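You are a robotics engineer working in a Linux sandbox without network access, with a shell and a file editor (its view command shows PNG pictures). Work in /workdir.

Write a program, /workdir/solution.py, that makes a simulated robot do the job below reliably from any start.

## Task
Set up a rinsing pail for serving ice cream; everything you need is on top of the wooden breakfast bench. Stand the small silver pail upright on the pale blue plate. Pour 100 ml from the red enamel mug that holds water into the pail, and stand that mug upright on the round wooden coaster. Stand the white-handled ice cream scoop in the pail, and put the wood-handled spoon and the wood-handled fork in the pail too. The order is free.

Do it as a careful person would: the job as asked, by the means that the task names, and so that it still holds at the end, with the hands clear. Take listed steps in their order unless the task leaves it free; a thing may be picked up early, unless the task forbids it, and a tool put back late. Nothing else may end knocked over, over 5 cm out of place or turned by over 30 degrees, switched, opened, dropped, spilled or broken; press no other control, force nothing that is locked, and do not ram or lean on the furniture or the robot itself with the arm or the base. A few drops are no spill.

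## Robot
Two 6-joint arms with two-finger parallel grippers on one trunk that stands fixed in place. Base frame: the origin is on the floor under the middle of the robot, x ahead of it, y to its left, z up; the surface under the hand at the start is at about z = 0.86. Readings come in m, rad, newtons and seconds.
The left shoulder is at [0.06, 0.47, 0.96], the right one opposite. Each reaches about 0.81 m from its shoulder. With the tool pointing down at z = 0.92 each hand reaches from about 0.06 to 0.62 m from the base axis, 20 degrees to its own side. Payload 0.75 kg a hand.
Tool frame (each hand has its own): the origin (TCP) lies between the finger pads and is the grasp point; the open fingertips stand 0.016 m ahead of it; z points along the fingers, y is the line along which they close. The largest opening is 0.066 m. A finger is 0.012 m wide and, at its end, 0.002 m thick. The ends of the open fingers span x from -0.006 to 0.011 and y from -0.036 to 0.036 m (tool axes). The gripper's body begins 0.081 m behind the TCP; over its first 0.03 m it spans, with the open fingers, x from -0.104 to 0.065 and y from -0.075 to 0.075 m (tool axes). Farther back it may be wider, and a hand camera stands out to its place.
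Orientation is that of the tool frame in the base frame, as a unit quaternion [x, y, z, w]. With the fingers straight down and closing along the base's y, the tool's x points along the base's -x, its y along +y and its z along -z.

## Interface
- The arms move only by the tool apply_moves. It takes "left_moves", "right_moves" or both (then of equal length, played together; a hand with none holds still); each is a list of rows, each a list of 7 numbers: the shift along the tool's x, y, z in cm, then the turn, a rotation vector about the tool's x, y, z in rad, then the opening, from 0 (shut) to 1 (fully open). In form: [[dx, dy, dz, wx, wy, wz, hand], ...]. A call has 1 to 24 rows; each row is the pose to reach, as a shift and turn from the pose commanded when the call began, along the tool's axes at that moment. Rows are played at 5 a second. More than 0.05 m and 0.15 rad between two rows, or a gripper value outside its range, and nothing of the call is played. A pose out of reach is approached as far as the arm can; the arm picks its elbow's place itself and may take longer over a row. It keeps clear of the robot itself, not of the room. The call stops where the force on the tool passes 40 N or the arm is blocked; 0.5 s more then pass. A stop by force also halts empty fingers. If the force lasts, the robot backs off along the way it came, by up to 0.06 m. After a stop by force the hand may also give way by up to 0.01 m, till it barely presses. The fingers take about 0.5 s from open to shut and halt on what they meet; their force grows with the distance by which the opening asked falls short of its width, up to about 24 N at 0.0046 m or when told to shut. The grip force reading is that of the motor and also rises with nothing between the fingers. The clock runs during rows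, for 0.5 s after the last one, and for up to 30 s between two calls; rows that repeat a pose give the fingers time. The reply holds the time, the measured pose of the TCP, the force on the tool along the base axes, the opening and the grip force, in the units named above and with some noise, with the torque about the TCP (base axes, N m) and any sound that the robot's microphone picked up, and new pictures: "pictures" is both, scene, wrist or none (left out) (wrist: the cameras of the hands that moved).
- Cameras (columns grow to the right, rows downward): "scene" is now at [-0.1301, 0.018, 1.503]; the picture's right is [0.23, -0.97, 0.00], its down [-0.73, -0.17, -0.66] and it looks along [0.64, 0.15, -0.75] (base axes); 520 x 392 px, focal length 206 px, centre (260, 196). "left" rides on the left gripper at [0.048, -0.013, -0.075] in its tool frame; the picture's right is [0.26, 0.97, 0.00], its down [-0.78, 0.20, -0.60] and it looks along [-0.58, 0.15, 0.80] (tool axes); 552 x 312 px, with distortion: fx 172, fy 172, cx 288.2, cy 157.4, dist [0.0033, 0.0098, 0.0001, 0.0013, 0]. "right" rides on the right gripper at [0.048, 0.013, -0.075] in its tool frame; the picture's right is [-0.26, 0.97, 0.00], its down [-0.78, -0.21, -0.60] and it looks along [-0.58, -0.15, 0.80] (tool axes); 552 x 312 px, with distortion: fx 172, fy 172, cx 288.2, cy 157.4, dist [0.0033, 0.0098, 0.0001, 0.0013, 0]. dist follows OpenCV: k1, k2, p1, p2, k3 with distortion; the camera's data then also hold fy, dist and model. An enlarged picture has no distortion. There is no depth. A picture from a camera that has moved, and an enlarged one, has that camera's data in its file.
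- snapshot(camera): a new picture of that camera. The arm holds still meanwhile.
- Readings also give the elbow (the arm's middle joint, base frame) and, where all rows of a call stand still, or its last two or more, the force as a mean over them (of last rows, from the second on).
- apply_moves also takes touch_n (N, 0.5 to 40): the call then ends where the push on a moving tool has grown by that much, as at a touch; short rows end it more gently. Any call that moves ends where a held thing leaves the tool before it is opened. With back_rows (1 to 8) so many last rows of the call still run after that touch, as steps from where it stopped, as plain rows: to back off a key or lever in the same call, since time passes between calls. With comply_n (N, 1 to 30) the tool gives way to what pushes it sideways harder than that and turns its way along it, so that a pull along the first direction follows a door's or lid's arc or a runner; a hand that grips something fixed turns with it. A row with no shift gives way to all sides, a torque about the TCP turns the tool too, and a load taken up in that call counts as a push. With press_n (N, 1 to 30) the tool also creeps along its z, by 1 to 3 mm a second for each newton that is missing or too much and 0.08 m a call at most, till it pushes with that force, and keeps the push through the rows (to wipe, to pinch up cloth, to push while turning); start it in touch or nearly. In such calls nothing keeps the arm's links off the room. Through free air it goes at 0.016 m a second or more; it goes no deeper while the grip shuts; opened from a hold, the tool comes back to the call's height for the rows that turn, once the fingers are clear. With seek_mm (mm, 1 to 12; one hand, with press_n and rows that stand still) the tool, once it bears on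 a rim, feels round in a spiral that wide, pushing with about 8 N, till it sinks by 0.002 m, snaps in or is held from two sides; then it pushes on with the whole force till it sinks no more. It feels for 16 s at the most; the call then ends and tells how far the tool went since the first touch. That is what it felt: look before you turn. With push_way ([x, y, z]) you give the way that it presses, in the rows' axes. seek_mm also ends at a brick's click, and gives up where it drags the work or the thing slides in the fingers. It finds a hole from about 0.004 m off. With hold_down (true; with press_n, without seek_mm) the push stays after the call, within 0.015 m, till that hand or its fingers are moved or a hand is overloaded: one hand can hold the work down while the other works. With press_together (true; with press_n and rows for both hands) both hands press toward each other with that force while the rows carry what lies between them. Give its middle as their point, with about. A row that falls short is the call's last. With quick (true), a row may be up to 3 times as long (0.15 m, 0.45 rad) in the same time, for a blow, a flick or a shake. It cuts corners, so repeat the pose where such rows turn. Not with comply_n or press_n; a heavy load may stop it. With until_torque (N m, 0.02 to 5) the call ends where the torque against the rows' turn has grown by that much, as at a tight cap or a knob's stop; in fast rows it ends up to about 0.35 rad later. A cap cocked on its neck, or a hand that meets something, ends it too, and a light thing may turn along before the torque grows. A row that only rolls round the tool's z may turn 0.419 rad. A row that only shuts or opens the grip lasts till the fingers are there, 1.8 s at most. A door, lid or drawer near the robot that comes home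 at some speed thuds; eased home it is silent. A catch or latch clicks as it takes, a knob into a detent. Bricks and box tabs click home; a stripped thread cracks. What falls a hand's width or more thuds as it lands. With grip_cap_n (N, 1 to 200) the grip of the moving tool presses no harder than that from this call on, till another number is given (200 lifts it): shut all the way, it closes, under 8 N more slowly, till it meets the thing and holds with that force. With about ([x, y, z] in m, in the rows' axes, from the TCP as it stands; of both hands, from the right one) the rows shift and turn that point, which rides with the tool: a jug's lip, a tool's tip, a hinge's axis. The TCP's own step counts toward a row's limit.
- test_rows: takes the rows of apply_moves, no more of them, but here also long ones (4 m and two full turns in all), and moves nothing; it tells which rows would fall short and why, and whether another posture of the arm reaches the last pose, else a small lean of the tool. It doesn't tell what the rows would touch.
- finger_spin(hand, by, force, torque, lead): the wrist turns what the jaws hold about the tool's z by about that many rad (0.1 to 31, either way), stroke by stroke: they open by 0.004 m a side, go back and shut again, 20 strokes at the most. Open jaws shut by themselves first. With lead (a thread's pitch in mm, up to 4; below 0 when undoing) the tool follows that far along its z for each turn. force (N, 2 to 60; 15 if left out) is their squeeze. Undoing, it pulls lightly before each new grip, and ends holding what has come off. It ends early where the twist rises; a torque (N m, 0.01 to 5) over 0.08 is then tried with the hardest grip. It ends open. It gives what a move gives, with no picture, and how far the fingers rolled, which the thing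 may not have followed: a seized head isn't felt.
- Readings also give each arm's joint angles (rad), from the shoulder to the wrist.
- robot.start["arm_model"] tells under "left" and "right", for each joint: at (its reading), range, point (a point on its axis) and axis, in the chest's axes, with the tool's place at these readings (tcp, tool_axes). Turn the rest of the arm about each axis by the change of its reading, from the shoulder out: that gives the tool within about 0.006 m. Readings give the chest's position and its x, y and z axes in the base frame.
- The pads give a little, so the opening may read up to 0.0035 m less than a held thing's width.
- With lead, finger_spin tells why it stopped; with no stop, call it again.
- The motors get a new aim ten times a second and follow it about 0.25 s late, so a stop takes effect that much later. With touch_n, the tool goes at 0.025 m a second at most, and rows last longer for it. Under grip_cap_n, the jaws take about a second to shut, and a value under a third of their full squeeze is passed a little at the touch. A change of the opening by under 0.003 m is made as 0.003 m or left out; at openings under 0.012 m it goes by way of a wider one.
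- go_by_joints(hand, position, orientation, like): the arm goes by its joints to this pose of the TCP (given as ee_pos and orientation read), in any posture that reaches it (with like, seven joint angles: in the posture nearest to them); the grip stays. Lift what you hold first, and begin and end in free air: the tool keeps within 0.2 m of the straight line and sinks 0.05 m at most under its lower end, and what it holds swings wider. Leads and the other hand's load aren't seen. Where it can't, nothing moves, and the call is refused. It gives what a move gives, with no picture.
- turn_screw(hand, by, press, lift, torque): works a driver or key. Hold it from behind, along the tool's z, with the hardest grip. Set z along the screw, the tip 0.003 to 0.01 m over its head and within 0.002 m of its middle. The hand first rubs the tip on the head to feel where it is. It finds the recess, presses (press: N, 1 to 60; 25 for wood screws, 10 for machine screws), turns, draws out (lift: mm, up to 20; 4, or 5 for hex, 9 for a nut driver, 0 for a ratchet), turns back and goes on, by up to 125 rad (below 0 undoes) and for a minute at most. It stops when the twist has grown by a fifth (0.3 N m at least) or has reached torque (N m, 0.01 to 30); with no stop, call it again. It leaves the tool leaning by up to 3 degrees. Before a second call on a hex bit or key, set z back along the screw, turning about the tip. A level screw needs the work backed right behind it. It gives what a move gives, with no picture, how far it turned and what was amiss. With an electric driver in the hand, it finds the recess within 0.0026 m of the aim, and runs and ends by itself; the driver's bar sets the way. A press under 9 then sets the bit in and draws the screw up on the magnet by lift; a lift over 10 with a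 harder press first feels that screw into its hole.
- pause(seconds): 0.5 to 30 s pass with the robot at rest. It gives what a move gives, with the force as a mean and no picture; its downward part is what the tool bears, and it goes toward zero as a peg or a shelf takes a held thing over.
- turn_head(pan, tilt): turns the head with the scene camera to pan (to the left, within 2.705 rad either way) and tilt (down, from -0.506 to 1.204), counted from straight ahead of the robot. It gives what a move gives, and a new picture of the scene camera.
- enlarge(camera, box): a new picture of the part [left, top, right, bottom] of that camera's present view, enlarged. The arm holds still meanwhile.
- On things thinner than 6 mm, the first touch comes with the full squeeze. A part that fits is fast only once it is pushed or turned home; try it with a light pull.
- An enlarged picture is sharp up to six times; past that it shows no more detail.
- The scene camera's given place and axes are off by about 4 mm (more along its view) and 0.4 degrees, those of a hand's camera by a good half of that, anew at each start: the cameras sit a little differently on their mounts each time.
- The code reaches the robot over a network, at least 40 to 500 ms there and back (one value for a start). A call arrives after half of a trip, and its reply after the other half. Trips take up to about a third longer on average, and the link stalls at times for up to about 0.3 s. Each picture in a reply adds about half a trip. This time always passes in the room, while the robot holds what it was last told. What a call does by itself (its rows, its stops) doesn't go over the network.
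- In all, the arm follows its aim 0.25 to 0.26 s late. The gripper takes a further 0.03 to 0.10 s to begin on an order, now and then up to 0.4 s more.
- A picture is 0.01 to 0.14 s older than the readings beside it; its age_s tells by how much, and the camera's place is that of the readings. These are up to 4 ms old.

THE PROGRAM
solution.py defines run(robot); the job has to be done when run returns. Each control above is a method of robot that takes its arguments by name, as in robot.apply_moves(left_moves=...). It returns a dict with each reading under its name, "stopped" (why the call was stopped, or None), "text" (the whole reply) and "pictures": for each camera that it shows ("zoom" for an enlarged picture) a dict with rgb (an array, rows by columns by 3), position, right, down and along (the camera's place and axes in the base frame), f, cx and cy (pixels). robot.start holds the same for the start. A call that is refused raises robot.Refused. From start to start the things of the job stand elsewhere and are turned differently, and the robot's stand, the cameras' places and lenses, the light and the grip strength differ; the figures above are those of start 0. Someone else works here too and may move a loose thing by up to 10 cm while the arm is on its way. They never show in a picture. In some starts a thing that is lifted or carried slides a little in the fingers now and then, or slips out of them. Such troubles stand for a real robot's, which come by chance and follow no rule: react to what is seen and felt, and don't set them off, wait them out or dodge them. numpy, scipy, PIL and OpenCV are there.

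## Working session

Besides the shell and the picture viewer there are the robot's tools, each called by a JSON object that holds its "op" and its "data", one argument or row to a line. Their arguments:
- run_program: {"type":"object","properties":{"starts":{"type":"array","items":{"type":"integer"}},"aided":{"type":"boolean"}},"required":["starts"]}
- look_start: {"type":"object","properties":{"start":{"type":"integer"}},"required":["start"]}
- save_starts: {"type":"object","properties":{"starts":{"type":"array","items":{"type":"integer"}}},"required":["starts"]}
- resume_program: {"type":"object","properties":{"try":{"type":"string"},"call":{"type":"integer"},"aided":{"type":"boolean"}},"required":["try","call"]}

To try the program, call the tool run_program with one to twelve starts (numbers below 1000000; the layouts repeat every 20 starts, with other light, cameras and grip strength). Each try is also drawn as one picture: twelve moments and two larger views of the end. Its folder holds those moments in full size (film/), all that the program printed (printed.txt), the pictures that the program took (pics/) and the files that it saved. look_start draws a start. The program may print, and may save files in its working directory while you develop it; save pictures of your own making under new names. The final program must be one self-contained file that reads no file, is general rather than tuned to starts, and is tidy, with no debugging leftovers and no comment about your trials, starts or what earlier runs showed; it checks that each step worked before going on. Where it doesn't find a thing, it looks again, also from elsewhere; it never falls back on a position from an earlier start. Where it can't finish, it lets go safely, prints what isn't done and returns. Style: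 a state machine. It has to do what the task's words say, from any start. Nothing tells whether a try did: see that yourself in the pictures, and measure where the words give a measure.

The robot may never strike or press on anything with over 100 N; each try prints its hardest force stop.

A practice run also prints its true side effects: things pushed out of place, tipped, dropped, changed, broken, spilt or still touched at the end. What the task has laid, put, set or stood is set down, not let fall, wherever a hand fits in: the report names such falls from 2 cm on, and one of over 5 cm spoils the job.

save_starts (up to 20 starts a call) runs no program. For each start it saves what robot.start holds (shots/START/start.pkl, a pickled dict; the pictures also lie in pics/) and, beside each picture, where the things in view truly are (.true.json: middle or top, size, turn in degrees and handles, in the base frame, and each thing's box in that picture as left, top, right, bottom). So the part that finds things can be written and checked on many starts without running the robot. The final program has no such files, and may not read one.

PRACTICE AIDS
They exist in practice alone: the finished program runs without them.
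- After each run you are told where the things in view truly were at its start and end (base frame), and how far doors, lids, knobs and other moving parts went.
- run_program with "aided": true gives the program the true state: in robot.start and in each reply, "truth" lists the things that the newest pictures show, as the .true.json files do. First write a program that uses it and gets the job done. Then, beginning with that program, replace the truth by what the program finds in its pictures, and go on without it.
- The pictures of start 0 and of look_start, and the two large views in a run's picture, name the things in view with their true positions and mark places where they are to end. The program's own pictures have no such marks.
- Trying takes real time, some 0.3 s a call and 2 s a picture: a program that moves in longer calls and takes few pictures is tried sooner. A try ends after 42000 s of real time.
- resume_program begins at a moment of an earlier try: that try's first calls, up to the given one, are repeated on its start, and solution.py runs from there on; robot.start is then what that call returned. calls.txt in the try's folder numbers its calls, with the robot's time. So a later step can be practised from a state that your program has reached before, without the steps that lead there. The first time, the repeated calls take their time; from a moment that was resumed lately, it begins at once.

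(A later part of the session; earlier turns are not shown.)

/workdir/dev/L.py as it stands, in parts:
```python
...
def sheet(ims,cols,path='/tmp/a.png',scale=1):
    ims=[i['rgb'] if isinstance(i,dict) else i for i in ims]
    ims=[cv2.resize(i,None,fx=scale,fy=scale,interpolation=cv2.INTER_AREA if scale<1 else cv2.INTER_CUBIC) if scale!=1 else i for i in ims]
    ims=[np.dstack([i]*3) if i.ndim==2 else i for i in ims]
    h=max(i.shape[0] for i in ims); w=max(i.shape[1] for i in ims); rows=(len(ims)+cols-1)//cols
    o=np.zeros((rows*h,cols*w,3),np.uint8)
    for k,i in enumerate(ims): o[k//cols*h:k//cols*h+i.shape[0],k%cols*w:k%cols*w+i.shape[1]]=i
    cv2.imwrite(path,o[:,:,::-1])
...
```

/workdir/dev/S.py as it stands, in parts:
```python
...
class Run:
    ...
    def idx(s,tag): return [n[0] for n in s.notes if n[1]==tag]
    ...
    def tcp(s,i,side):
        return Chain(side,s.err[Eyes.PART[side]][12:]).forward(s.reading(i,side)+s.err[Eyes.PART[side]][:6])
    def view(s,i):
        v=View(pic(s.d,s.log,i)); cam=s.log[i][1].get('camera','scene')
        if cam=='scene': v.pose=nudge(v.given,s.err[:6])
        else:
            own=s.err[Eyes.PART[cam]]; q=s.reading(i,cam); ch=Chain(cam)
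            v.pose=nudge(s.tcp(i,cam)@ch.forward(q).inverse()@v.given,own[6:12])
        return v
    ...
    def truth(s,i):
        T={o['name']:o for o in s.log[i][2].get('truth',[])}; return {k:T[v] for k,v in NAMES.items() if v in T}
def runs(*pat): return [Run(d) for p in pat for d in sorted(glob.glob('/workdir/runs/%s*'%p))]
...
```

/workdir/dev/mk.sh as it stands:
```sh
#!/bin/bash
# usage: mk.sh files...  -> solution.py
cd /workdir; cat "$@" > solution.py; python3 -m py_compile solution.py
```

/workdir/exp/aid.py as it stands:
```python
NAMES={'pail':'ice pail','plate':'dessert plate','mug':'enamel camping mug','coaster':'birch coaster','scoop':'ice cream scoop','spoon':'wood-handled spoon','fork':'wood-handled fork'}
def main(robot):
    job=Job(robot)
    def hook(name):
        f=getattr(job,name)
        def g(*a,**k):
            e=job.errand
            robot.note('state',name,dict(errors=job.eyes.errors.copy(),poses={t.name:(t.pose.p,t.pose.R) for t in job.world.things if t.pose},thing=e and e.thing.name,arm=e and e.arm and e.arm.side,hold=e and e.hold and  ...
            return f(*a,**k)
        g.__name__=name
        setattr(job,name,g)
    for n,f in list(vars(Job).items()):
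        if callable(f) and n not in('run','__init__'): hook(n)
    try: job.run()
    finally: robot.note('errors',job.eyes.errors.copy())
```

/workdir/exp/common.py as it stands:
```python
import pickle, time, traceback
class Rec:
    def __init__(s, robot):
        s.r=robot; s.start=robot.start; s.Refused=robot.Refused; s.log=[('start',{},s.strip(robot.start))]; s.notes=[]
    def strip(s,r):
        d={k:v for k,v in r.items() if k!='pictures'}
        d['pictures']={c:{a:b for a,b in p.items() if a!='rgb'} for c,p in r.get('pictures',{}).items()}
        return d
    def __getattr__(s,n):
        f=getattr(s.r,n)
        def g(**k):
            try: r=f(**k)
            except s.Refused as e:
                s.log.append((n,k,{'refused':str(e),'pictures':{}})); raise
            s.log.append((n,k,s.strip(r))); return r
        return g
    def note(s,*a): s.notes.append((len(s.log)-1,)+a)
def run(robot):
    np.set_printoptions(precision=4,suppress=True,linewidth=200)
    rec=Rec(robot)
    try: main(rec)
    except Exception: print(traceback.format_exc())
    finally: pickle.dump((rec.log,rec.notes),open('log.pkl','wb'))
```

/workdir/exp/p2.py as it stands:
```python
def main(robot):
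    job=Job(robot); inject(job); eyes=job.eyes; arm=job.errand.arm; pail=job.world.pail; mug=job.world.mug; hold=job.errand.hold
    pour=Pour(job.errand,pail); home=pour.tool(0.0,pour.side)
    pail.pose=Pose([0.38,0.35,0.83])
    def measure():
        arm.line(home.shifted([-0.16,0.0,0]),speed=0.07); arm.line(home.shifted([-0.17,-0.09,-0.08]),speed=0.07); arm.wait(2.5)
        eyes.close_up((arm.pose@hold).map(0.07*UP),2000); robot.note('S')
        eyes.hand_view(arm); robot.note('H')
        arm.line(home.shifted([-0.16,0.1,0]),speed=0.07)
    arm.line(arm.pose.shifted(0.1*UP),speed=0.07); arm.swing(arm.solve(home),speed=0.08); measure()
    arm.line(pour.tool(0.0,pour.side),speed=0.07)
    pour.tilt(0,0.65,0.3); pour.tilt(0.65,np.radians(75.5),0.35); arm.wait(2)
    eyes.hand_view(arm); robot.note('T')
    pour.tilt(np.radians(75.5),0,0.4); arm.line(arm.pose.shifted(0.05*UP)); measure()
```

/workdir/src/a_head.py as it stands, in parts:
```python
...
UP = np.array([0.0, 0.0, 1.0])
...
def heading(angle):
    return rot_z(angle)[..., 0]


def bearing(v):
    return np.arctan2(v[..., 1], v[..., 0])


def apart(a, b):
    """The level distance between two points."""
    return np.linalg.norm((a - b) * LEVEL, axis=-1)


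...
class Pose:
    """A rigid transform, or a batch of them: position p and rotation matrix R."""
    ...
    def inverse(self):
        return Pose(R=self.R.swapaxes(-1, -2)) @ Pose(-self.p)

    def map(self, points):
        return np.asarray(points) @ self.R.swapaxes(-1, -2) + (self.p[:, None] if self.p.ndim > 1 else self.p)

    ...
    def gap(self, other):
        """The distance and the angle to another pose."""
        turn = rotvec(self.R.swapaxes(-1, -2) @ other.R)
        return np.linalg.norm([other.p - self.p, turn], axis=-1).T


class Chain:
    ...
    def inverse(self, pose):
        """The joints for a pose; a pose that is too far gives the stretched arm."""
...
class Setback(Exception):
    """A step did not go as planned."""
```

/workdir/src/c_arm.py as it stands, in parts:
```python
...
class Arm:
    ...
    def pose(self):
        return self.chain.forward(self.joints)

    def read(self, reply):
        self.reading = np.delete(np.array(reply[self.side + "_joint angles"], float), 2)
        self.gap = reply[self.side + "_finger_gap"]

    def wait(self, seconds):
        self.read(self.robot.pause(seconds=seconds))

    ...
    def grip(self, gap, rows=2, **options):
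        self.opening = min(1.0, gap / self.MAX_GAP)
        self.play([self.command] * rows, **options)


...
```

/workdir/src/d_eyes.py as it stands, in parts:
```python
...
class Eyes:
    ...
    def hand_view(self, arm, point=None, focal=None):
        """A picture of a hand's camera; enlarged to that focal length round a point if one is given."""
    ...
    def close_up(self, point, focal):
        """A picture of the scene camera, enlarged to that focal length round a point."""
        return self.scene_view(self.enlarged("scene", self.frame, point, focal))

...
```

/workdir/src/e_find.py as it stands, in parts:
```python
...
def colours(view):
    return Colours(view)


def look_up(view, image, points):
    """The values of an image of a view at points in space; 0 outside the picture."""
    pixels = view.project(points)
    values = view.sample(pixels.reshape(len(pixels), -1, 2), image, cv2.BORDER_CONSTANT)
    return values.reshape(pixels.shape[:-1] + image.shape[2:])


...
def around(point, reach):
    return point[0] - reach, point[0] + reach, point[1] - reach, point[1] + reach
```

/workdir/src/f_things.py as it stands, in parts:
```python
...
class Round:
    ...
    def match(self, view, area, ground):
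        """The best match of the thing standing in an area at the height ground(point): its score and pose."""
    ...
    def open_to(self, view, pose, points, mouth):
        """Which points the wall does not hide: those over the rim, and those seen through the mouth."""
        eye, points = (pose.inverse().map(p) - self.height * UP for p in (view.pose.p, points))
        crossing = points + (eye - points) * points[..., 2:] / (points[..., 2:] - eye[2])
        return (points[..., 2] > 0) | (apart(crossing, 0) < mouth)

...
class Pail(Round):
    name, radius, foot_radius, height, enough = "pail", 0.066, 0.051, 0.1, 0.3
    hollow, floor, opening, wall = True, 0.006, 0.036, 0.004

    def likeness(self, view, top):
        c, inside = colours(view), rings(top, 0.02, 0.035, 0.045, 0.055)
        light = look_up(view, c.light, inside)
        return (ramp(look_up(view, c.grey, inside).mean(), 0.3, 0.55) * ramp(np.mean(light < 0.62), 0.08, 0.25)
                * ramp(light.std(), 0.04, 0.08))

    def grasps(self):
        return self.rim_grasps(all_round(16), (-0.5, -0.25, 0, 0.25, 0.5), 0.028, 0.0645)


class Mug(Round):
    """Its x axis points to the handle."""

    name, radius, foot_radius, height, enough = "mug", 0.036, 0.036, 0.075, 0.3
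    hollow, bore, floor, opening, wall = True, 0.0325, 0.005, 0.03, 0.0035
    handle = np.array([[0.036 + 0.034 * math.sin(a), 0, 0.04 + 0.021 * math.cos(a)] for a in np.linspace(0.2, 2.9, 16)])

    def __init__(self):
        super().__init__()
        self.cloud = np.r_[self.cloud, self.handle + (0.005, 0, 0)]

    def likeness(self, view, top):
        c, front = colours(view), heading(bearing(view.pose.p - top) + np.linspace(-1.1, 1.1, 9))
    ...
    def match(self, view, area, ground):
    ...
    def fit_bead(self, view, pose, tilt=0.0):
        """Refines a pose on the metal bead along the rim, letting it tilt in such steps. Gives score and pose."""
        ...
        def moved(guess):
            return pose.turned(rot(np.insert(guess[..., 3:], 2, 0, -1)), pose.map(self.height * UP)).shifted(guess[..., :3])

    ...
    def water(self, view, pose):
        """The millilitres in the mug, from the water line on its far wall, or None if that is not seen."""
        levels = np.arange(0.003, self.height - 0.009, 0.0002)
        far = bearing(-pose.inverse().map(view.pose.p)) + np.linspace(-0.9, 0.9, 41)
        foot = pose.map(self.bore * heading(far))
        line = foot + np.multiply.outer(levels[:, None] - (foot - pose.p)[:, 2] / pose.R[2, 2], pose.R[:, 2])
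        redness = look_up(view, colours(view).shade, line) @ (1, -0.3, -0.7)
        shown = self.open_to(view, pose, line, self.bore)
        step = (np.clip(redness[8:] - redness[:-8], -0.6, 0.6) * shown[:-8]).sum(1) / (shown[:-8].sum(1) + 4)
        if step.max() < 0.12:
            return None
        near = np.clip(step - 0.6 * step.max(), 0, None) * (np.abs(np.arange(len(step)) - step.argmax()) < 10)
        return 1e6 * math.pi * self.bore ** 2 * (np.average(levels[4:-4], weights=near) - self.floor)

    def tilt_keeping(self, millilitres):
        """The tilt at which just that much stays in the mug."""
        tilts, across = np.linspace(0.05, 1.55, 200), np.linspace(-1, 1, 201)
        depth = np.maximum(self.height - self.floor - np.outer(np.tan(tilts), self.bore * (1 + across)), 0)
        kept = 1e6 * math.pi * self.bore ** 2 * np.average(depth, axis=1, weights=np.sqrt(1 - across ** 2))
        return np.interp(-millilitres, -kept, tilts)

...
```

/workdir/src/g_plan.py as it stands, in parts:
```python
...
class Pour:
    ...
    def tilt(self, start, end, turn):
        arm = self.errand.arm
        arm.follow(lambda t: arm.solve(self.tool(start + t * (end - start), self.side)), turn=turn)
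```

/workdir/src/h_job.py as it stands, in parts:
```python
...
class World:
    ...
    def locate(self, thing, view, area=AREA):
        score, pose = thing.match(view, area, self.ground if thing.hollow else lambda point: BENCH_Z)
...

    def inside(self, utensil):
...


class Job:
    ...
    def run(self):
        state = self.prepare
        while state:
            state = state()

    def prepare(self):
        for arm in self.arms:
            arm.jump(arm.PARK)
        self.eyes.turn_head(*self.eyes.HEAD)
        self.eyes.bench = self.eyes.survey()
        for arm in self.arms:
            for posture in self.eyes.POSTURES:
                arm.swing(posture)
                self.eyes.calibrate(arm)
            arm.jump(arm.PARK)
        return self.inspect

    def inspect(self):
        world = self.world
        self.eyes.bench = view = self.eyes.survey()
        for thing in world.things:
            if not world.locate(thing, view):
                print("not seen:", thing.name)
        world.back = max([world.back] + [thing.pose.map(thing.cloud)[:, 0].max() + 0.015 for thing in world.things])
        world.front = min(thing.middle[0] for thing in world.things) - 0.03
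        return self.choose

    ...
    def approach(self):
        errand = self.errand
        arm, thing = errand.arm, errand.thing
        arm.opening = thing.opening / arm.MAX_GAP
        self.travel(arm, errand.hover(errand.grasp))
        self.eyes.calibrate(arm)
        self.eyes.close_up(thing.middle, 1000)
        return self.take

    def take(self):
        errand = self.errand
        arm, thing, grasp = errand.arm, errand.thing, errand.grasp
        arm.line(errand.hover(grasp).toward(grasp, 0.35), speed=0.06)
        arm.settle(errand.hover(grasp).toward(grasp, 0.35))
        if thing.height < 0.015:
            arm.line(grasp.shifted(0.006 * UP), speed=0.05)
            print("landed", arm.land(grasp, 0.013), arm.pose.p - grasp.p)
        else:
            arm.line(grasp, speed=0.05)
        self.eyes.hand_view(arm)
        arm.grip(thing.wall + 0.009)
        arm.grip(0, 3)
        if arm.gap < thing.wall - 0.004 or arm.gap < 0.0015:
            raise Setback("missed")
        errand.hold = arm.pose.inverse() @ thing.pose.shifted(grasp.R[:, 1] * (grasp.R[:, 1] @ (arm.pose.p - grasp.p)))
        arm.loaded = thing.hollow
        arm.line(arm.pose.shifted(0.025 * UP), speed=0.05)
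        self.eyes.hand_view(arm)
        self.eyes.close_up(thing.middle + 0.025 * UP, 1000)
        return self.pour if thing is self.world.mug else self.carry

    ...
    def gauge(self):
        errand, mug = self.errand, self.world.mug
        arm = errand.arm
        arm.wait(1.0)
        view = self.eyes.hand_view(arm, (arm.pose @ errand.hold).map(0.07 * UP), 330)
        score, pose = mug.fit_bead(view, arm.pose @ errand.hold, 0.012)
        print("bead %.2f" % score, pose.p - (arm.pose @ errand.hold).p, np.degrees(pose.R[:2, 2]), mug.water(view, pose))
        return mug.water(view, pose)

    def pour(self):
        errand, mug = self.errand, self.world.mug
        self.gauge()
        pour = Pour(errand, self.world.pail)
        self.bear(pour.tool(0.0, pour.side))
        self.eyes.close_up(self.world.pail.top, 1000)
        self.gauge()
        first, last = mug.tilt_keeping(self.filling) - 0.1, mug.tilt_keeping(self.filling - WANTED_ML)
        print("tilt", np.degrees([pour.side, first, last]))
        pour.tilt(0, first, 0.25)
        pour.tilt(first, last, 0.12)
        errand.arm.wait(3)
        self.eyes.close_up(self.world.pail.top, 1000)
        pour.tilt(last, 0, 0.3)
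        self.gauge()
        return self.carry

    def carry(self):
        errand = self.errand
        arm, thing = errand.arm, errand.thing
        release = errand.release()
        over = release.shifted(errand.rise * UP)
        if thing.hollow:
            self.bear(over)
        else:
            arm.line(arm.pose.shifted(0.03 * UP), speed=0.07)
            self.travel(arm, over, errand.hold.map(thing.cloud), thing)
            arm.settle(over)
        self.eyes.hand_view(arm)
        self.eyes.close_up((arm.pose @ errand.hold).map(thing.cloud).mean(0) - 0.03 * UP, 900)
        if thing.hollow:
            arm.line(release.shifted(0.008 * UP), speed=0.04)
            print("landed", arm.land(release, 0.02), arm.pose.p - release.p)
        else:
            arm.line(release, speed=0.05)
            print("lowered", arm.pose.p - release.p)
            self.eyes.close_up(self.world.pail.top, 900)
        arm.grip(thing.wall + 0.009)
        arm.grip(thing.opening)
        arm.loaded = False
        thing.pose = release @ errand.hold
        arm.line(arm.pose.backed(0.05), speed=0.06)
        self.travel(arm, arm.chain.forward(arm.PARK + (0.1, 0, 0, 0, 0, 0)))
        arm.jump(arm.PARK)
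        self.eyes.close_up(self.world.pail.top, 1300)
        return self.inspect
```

View /tmp/a.png

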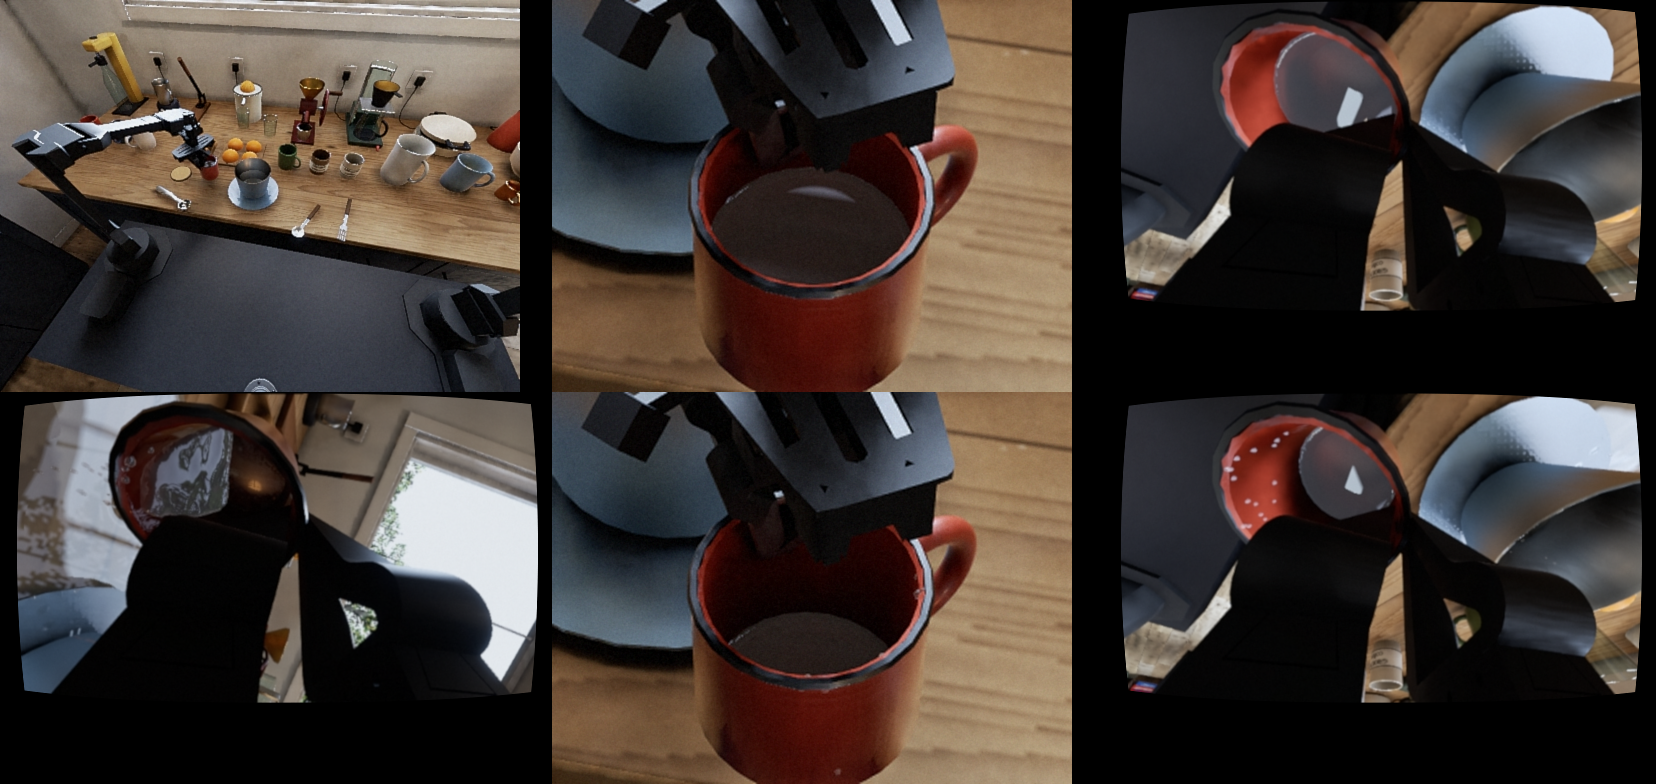

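```bash
cd /workdir && cat > /tmp/t.py <<'E'
exec(open('/workdir/dev/S.py').read())
hold=Pose(*[[0.0010310176994551279, -0.034368799403502154, 0.06811690076128407], [[-0.9391173131972297, 0.3435455586462944, -0.00592631315588463], [0.34354588919398293, 0.9391353650206601, 0.0009940751615509786], [0.005907120375589895, -0.0011024073279485807, -0.999981945150487]]])
mug=Mug(); ims=[]
def prof(view,pose):
    levels = np.arange(0.0, mug.height - 0.009, 0.0002)
    far = bearing(-pose.inverse().map(view.pose.p)) + np.linspace(-0.9, 0.9, 121)
    line = pose.map(mug.bore * heading(far))+levels[:,None,None]*UP
    im=look_up(view,view.rgb,line); ims.append((255*(im[::-1]/255.)**0.6).astype(np.uint8))
    sh=look_up(view, colours(view).shade, line)
    shown = mug.open_to(view, pose, line, mug.bore-0.001)
    out=[]
    for w in ((1,-0.3,-0.7),(0,-0.5,-0.5),(0.4,-0.5,-0.5)):
        red=sh@w
        step = (np.clip(red[8:] - red[:-8], -0.9, 0.9) * shown[:-8]).sum(1) / (shown[:-8].sum(1) + 12)
        near = np.clip(step - 0.6 * step.max(), 0, None) * (np.abs(np.arange(len(step)) - step.argmax()) < 10)
        out+=[step.max(),1000*np.average(levels[4:-4], weights=near)]
    return np.array(out)
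for r in runs('013','014'):
  for i in r.idx('S'):
    v=r.view(i); p0=r.tcp(i,'left')@hold
    p0=Pose(p0.map(mug.height*UP)-mug.height*UP)
    s,p=mug.fit_bead(v,p0)
    print('S %.2f'%s,p.p-p0.p,prof(v,p))
sheet(ims,9,scale=1.5)
E
python3 /tmp/t.py | cut -c1-2500
```

```text
S 0.61 [-0.0025  0.0027  0.    ] [ 0.2369 47.7584  0.4517 47.6178  0.3704 47.6577]
S 0.61 [-0.003  0.002  0.   ] [ 0.3831 40.0071  0.68   39.9024  0.5661 39.9301]
S 0.62 [-0.0031  0.0018  0.    ] [ 0.2942 30.2819  0.7004 30.1515  0.5416 30.1814]
S 0.64 [-0.0038  0.0019  0.    ] [ 0.1702 23.5367  0.5462 23.3072  0.3994 23.3395]
S 0.62 [-0.0025  0.0021  0.    ] [ 0.1342 20.0222  0.5644 19.7665  0.3969 19.793 ]
S 0.61 [-0.0018  0.0017  0.    ] [ 0.1624 17.0273  0.7051 16.9127  0.4921 16.9294]
S 0.62 [-0.0029  0.0023  0.    ] [ 0.1186 13.5731  0.5871 13.871   0.4036 13.8355]
S 0.62 [-0.0029  0.002   0.    ] [ 0.2485 48.092   0.4856 48.0099  0.3952 48.0293]
S 0.60 [-0.0023  0.0029  0.    ] [ 0.0873 16.6234  0.3995 16.7807  0.2769 16.7574]
```

View /tmp/a.png

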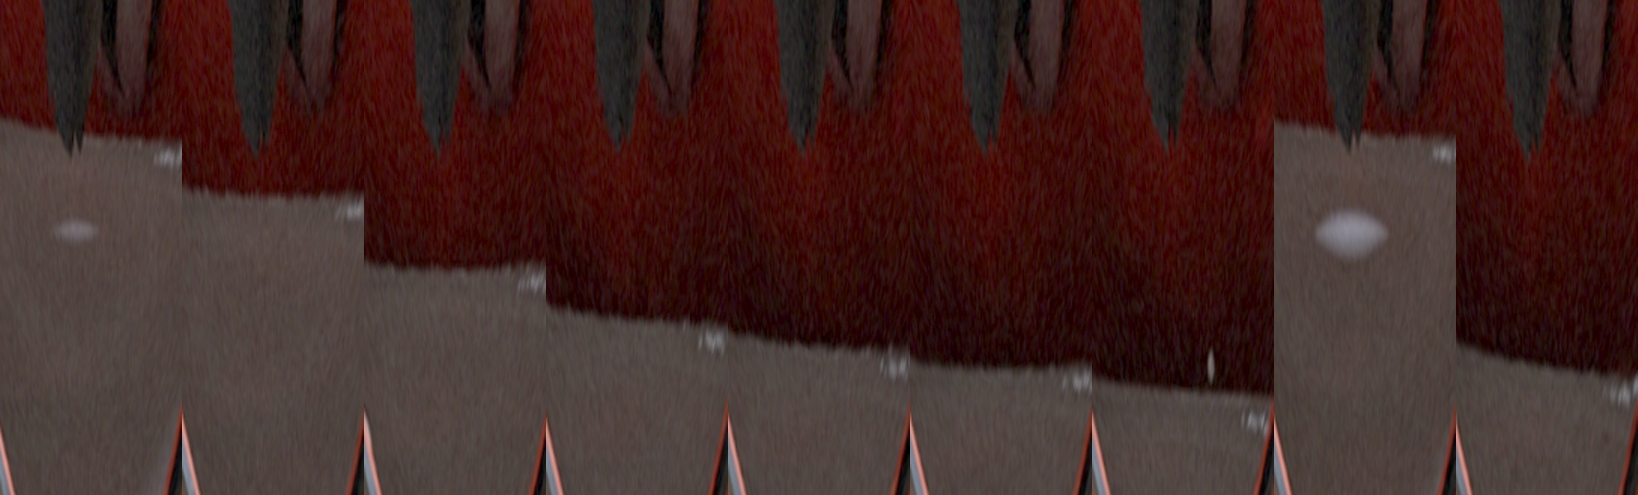

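```bash
cd /workdir && sed -i 's/np.radians(75.5)/LAST/g' exp/p2.py && sed -i '1i LAST=np.radians(58)' exp/p2.py && dev/mk.sh src/*.py exp/common.py exp/inj.py exp/p2.py
```

```text
(no output)
```

{"op": "resume_program", "data": {
  "try": "007_start0",
  "call": 103,
  "aided": true
}}

```text
start 0: the program ran to its end; ended at 237 s after 26 calls; force stops 0; side effects: spilled 58 ml or g; camp mug is still touched; something was spilt; picture: runs/015_start0/film.png
truly, at the start (base frame, m): ice pail middle [0.43, -0.03, 0.91], turned 90.0 degrees; dessert plate middle [0.39, 0.15, 0.866], turned 90.0 degrees; enamel camping mug middle [0.422, 0.351, 0.897], turned 81.0 degrees; birch coaster middle [0.424, 0.48, 0.864], turned 97.0 degrees; ice cream scoop middle [0.29, 0.451, 0.873], turned -113.0 degrees; wood-handled spoon middle [0.294, -0.073, 0.864], turned 62.0 degrees; wood-handled fork middle [0.33, -0.209, 0.864], turned 77.0 degrees; enamel water jug middle [0.573, -0.43, 0.945], turned -150.0 degrees; halved orange middle [0.558, 0.205, 0.892], turned 170.0 degrees; halved orange middle [0.558, 0.295, 0.892], turned -150.0 degrees; batter jug middle [0.583, -0.668, 0.92], turned -110.0 degrees; stoneware mug middle [0.561, 0.025, 0.905], turned -120.0 degrees; ground coffee jar middle [0.57, -0.23, 0.903], turned -90.0 degrees; small cutting board middle [0.6, 0.25, 0.867], turned 90.0 degrees
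truly, at the end (base frame, m): ice pail middle [0.398, 0.151, 0.923], turned 84.0 degrees; dessert plate middle [0.39, 0.15, 0.866], turned 90.0 degrees; enamel camping mug middle [0.263, 0.249, 1.041], turned -40.0 degrees; birch coaster middle [0.424, 0.48, 0.864], turned 97.0 degrees; ice cream scoop middle [0.29, 0.451, 0.873], turned -113.0 degrees; wood-handled spoon middle [0.294, -0.073, 0.864], turned 62.0 degrees; wood-handled fork middle [0.33, -0.209, 0.864], turned 77.0 degrees; halved orange middle [0.558, 0.295, 0.892], turned -150.0 degrees; halved orange middle [0.558, 0.205, 0.892], turned 170.0 degrees; small cutting board middle [0.6, 0.25, 0.867], turned 90.0 degrees; halved orange middle [0.643, 0.295, 0.892], turned 130.0 degrees; nut dish middle [0.585, 0.46, 0.872], turned 90.0 degrees; stoneware mug middle [0.561, 0.025, 0.905], turned -120.0 degrees; halved orange middle [0.643, 0.205, 0.892], turned 90.0 degrees; walnut middle [0.629, 0.416, 0.881], turned 90.0 degrees
truly, parts that move: breakfast bench second top drawer slides from 0 (shut) to 710 (open) mm: 0 at the start, 0 to 0 on the way, 0 at the end
```

```bash
cd /workdir && sed -i '1s/.*/LAST=np.radians(95)/' exp/p2.py && sed -i 's/arm.wait(2)$/arm.wait(4)/' exp/p2.py && dev/mk.sh src/*.py exp/common.py exp/inj.py exp/p2.py
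```

```text
(no output)
```

{"op": "resume_program", "data": {
  "try": "007_start0",
  "call": 103,
  "aided": true
}}

```text
start 0: the program ran to its end; ended at 243 s after 26 calls; force stops 0; side effects: spilled 140 ml or g; camp mug is still touched; something was spilt; picture: runs/016_start0/film.png
truly, at the start (base frame, m): ice pail middle [0.43, -0.03, 0.91], turned 90.0 degrees; dessert plate middle [0.39, 0.15, 0.866], turned 90.0 degrees; enamel camping mug middle [0.422, 0.351, 0.897], turned 81.0 degrees; birch coaster middle [0.424, 0.48, 0.864], turned 97.0 degrees; ice cream scoop middle [0.29, 0.451, 0.873], turned -113.0 degrees; wood-handled spoon middle [0.294, -0.073, 0.864], turned 62.0 degrees; wood-handled fork middle [0.33, -0.209, 0.864], turned 77.0 degrees; enamel water jug middle [0.573, -0.43, 0.945], turned -150.0 degrees; halved orange middle [0.558, 0.205, 0.892], turned 170.0 degrees; halved orange middle [0.558, 0.295, 0.892], turned -150.0 degrees; batter jug middle [0.583, -0.668, 0.92], turned -110.0 degrees; stoneware mug middle [0.561, 0.025, 0.905], turned -120.0 degrees; ground coffee jar middle [0.57, -0.23, 0.903], turned -90.0 degrees; small cutting board middle [0.6, 0.25, 0.867], turned 90.0 degrees
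truly, at the end (base frame, m): ice pail middle [0.398, 0.151, 0.923], turned 84.0 degrees; dessert plate middle [0.39, 0.15, 0.866], turned 90.0 degrees; enamel camping mug middle [0.261, 0.248, 1.042], turned -40.0 degrees; birch coaster middle [0.424, 0.48, 0.864], turned 97.0 degrees; ice cream scoop middle [0.29, 0.451, 0.873], turned -113.0 degrees; wood-handled spoon middle [0.294, -0.073, 0.864], turned 62.0 degrees; wood-handled fork middle [0.33, -0.209, 0.864], turned 77.0 degrees; halved orange middle [0.558, 0.295, 0.892], turned -150.0 degrees; halved orange middle [0.558, 0.205, 0.892], turned 170.0 degrees; small cutting board middle [0.6, 0.25, 0.867], turned 90.0 degrees; halved orange middle [0.643, 0.295, 0.892], turned 130.0 degrees; nut dish middle [0.585, 0.46, 0.872], turned 90.0 degrees; stoneware mug middle [0.561, 0.025, 0.905], turned -120.0 degrees; halved orange middle [0.643, 0.205, 0.892], turned 90.0 degrees; walnut middle [0.629, 0.416, 0.881], turned 90.0 degrees
truly, parts that move: breakfast bench second top drawer slides from 0 (shut) to 710 (open) mm: 0 at the start, 0 to 0 on the way, 0 at the end
```

```bash
cd /workdir && sed -i "s/runs('013','014')/runs('014','015','016')/; s/^sheet.*//" /tmp/t.py && cat >> /tmp/t.py <<'E'
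ims=[]
for r in runs('014','015','016'):
    for i in r.idx('T'):
        p0=r.tcp(i,'left')@hold
        print(r.truth(i).get('mug')['tilt'],np.degrees(np.arccos(p0.R[2,2])))
    ims+=[r.view(i).rgb for i in r.pics()[-3:]]
sheet(ims,3)
for fl in (0.004,0.005,0.006):
  for R in (0.032,0.0325,0.033):
    mug.bore=R; mug.floor=fl
    print(fl,R,[round(math.degrees(mug.tilt_keeping(v)),1) for v in (140,82,26)])
E
python3 /tmp/t.py | cut -c1-2500
```

```text
S 0.62 [-0.0029  0.002   0.    ] [ 0.2485 48.092   0.4856 48.0099  0.3952 48.0293]
S 0.60 [-0.0023  0.0029  0.    ] [ 0.0873 16.6234  0.3995 16.7807  0.2769 16.7574]
S 0.62 [-0.0034  0.0016  0.    ] [ 0.2469 48.4202  0.4868 48.3036  0.3936 48.3318]
S 0.62 [-0.0031  0.0027  0.    ] [ 0.2502 32.9062  0.5725 32.8352  0.4452 32.8531]
S 0.60 [-0.0029  0.0023  0.    ] [ 0.2395 48.2711  0.4595 48.1684  0.3735 48.1908]
S 0.62 [-0.0026  0.0021  0.    ] [ 0.0405  1.2165  0.0166 33.8926  0.022  33.9098]
75 75.06078984433532
58 57.59329019001456
94 94.69194251551369
0.004 0.032 [40.7, 56.0, 73.9]
0.004 0.0325 [41.6, 56.2, 74.0]
0.004 0.033 [42.3, 56.5, 74.1]
0.005 0.032 [39.6, 55.3, 73.5]
0.005 0.0325 [40.6, 55.6, 73.6]
0.005 0.033 [41.4, 55.8, 73.7]
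0.006 0.032 [38.5, 54.6, 73.2]
0.006 0.0325 [39.5, 54.9, 73.3]
0.006 0.033 [40.4, 55.1, 73.4]
```

View /tmp/a.png

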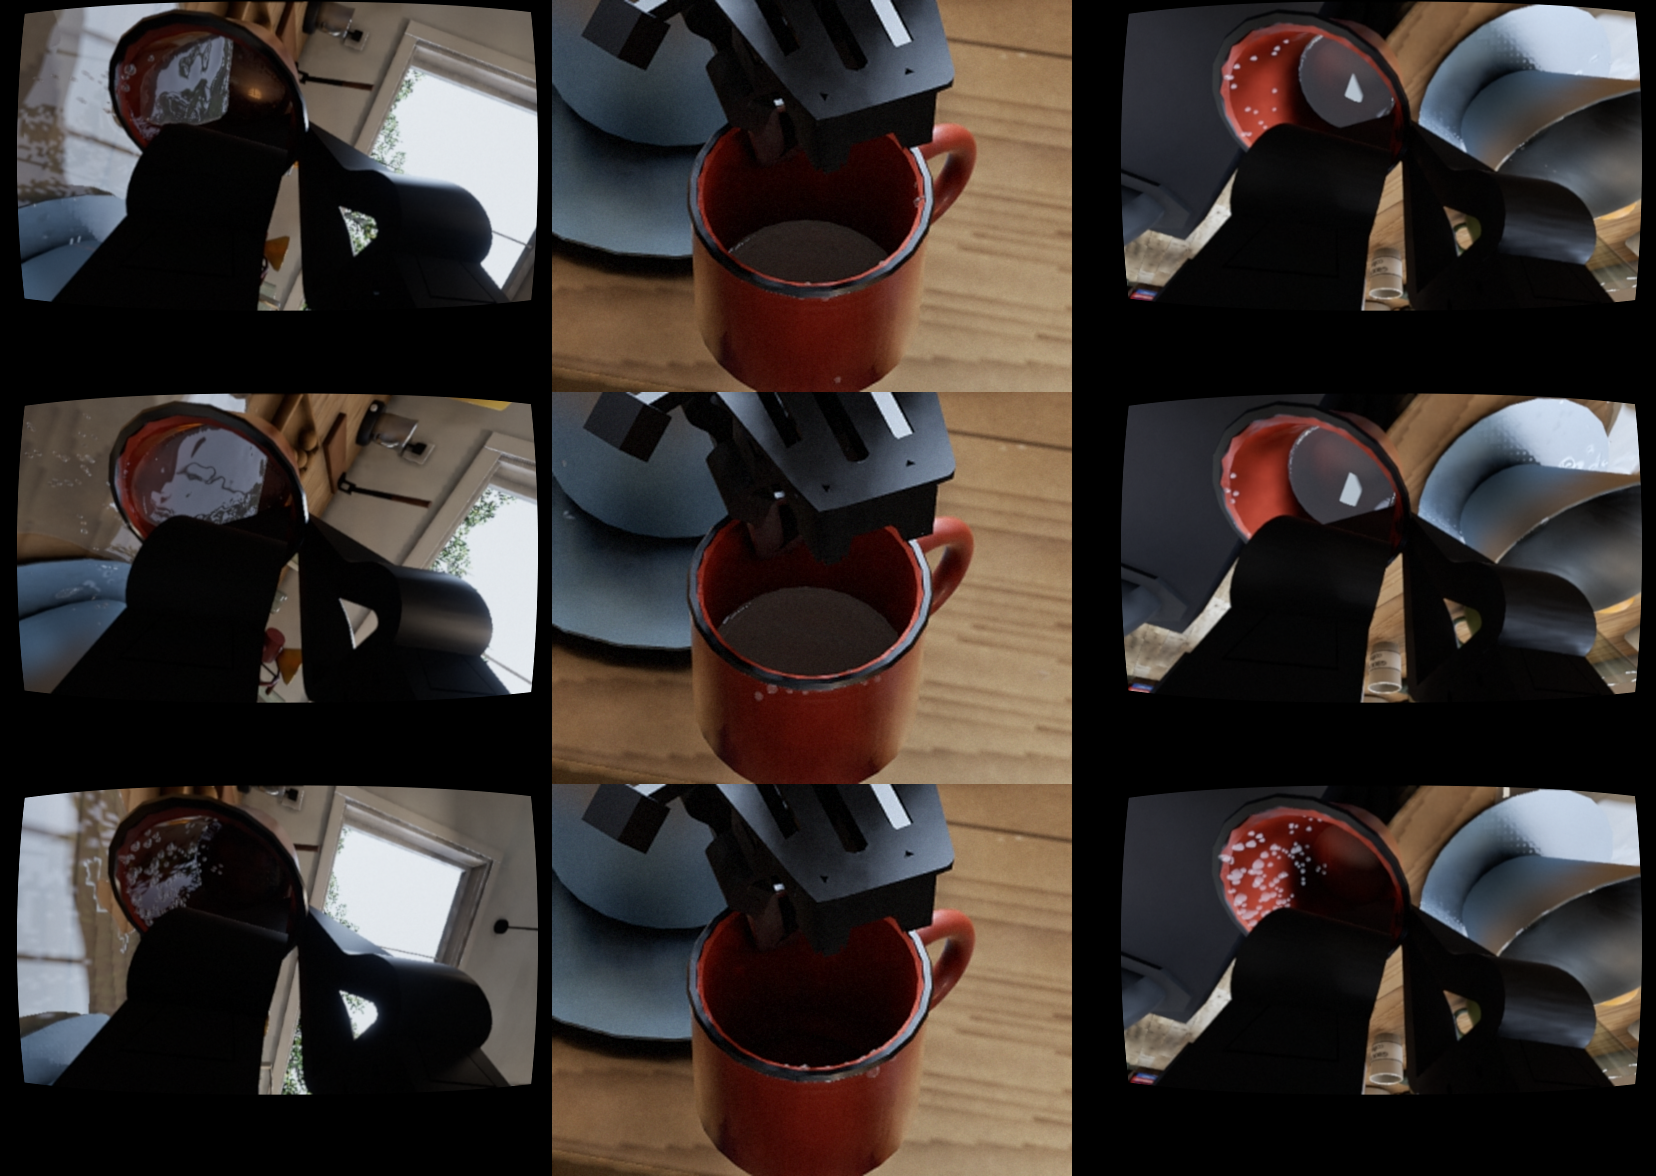

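```bash
cd /workdir
python3 - <<'E'
import re
p='/workdir/src/f_things.py'; s=open(p).read()
s=s.replace("""        redness = look_up(view, colours(view).shade, line) @ (1, -0.3, -0.7)
        shown = self.open_to(view, pose, line, self.bore)
        step = (np.clip(redness[8:] - redness[:-8], -0.6, 0.6) * shown[:-8]).sum(1) / (shown[:-8].sum(1) + 4)""",
"""        redness = look_up(view, colours(view).shade, line) @ (0.4, -0.5, -0.5)
        shown = self.open_to(view, pose, line, self.bore - 0.001)
        step = (np.clip(redness[8:] - redness[:-8], -0.6, 0.6) * shown[:-8]).sum(1) / (shown[:-8].sum(1) + 4)""")
s=s.replace("return 1e6 * math.pi * self.bore ** 2 * (np.average(levels[4:-4], weights=near) - self.floor)","return self.ML_PER_METRE * (np.average(levels[4:-4], weights=near) - self.EMPTY_LEVEL)")
s=s.replace("return np.interp(-millilitres, -kept, tilts)","return np.interp(-millilitres, -kept, tilts) + self.CLING")
s=s.replace("""    hollow, bore, floor, opening, wall = True, 0.0325""","""    ML_PER_METRE, EMPTY_LEVEL, CLING = 3630, 0.0098, 0.031
    hollow, bore, floor, opening, wall = True, 0.0325""")
s=s.replace('"pail", 0.066, 0.051, 0.1, 0.3','"pail", 0.0665, 0.054, 0.1, 0.3')
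open(p,'w').write(s)
p='/workdir/src/h_job.py'; s=open(p).read()
s=s.replace("""        while state:
            state = state()
""","""        while state:
            try:
                state = state()
            except (Setback, self.robot.Refused) as trouble:
                print("setback in", state.__name__, self.errand and self.errand.thing.name, len(self.robot.log), trouble)
                self.setbacks["all"] += 1
                state = self.recover if self.setbacks["all"] < 7 else None

    def recover(self):
        arm = self.errand.arm
        self.eyes.hand_view(arm)
        self.eyes.close_up(arm.pose.p, 700)
        if arm.opening == 0 and arm.gap > 0.002:
            return self.carry
        arm.grip(self.errand.thing.opening)
        return self.withdraw
""")
s=s.replace("""            if not world.locate(thing, view):
""","""            if thing in world.utensils and world.inside(thing):
                continue
            if not world.locate(thing, view):
""")
s=s.replace("""        self.eyes.close_up(thing.middle, 1000)
        return self.take
""","""        moved = []
        for view in (self.eyes.hand_view(arm), self.eyes.close_up(thing.middle, 1000)):
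            score, pose = thing.match(view, around(thing.middle, 0.1), self.world.ground)
            moved.append(pose is None or score < 0.6 * thing.enough or apart(pose.p, thing.pose.p) > 0.008)
            print("   seen %.2f" % score, pose and pose.gap(thing.pose))
        if all(moved):
            raise Setback("moved")
        return self.take
""")
s=s.replace("""        view = self.eyes.hand_view(arm, (arm.pose @ errand.hold).map(0.07 * UP), 330)
        score, pose = mug.fit_bead(view, arm.pose @ errand.hold, 0.012)
        print("bead %.2f" % score, pose.p - (arm.pose @ errand.hold).p, np.degrees(pose.R[:2, 2]), mug.water(view, pose))
        return mug.water(view, pose)
""","""        self.eyes.hand_view(arm)
""")
s=s.replace("""        self.gauge()
        pour = Pour""","""        pour = Pour""")
s=s.replace("""        pour.tilt(0, first, 0.25)
        pour.tilt(first, last, 0.12)
        errand.arm.wait(3)
        self.eyes.close_up(self.world.pail.top, 1000)
        pour.tilt(last, 0, 0.3)
""","""        pour.tilt(0, first, 0.3)
        self.poured = 100
        pour.tilt(first, last, 0.35)
        errand.arm.wait(2)
        self.eyes.close_up(self.world.pail.top, 1000)
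        pour.tilt(last, 0, 0.4)
""")
s=s.replace("return self.pour if thing is self.world.mug else self.carry","return self.pour if thing is self.world.mug and not self.poured else self.carry")
s=s.replace("""        arm.loaded = False
        thing.pose = release @ errand.hold
        arm.line""","""        thing.pose = release @ errand.hold
        return self.withdraw

    def withdraw(self):
        arm = self.errand.arm
        arm.loaded = False
        arm.line""")
open(p,'w').write(s)
E
dev/mk.sh src/*.py exp/common.py exp/aid.py
```

```text
(no output)
```

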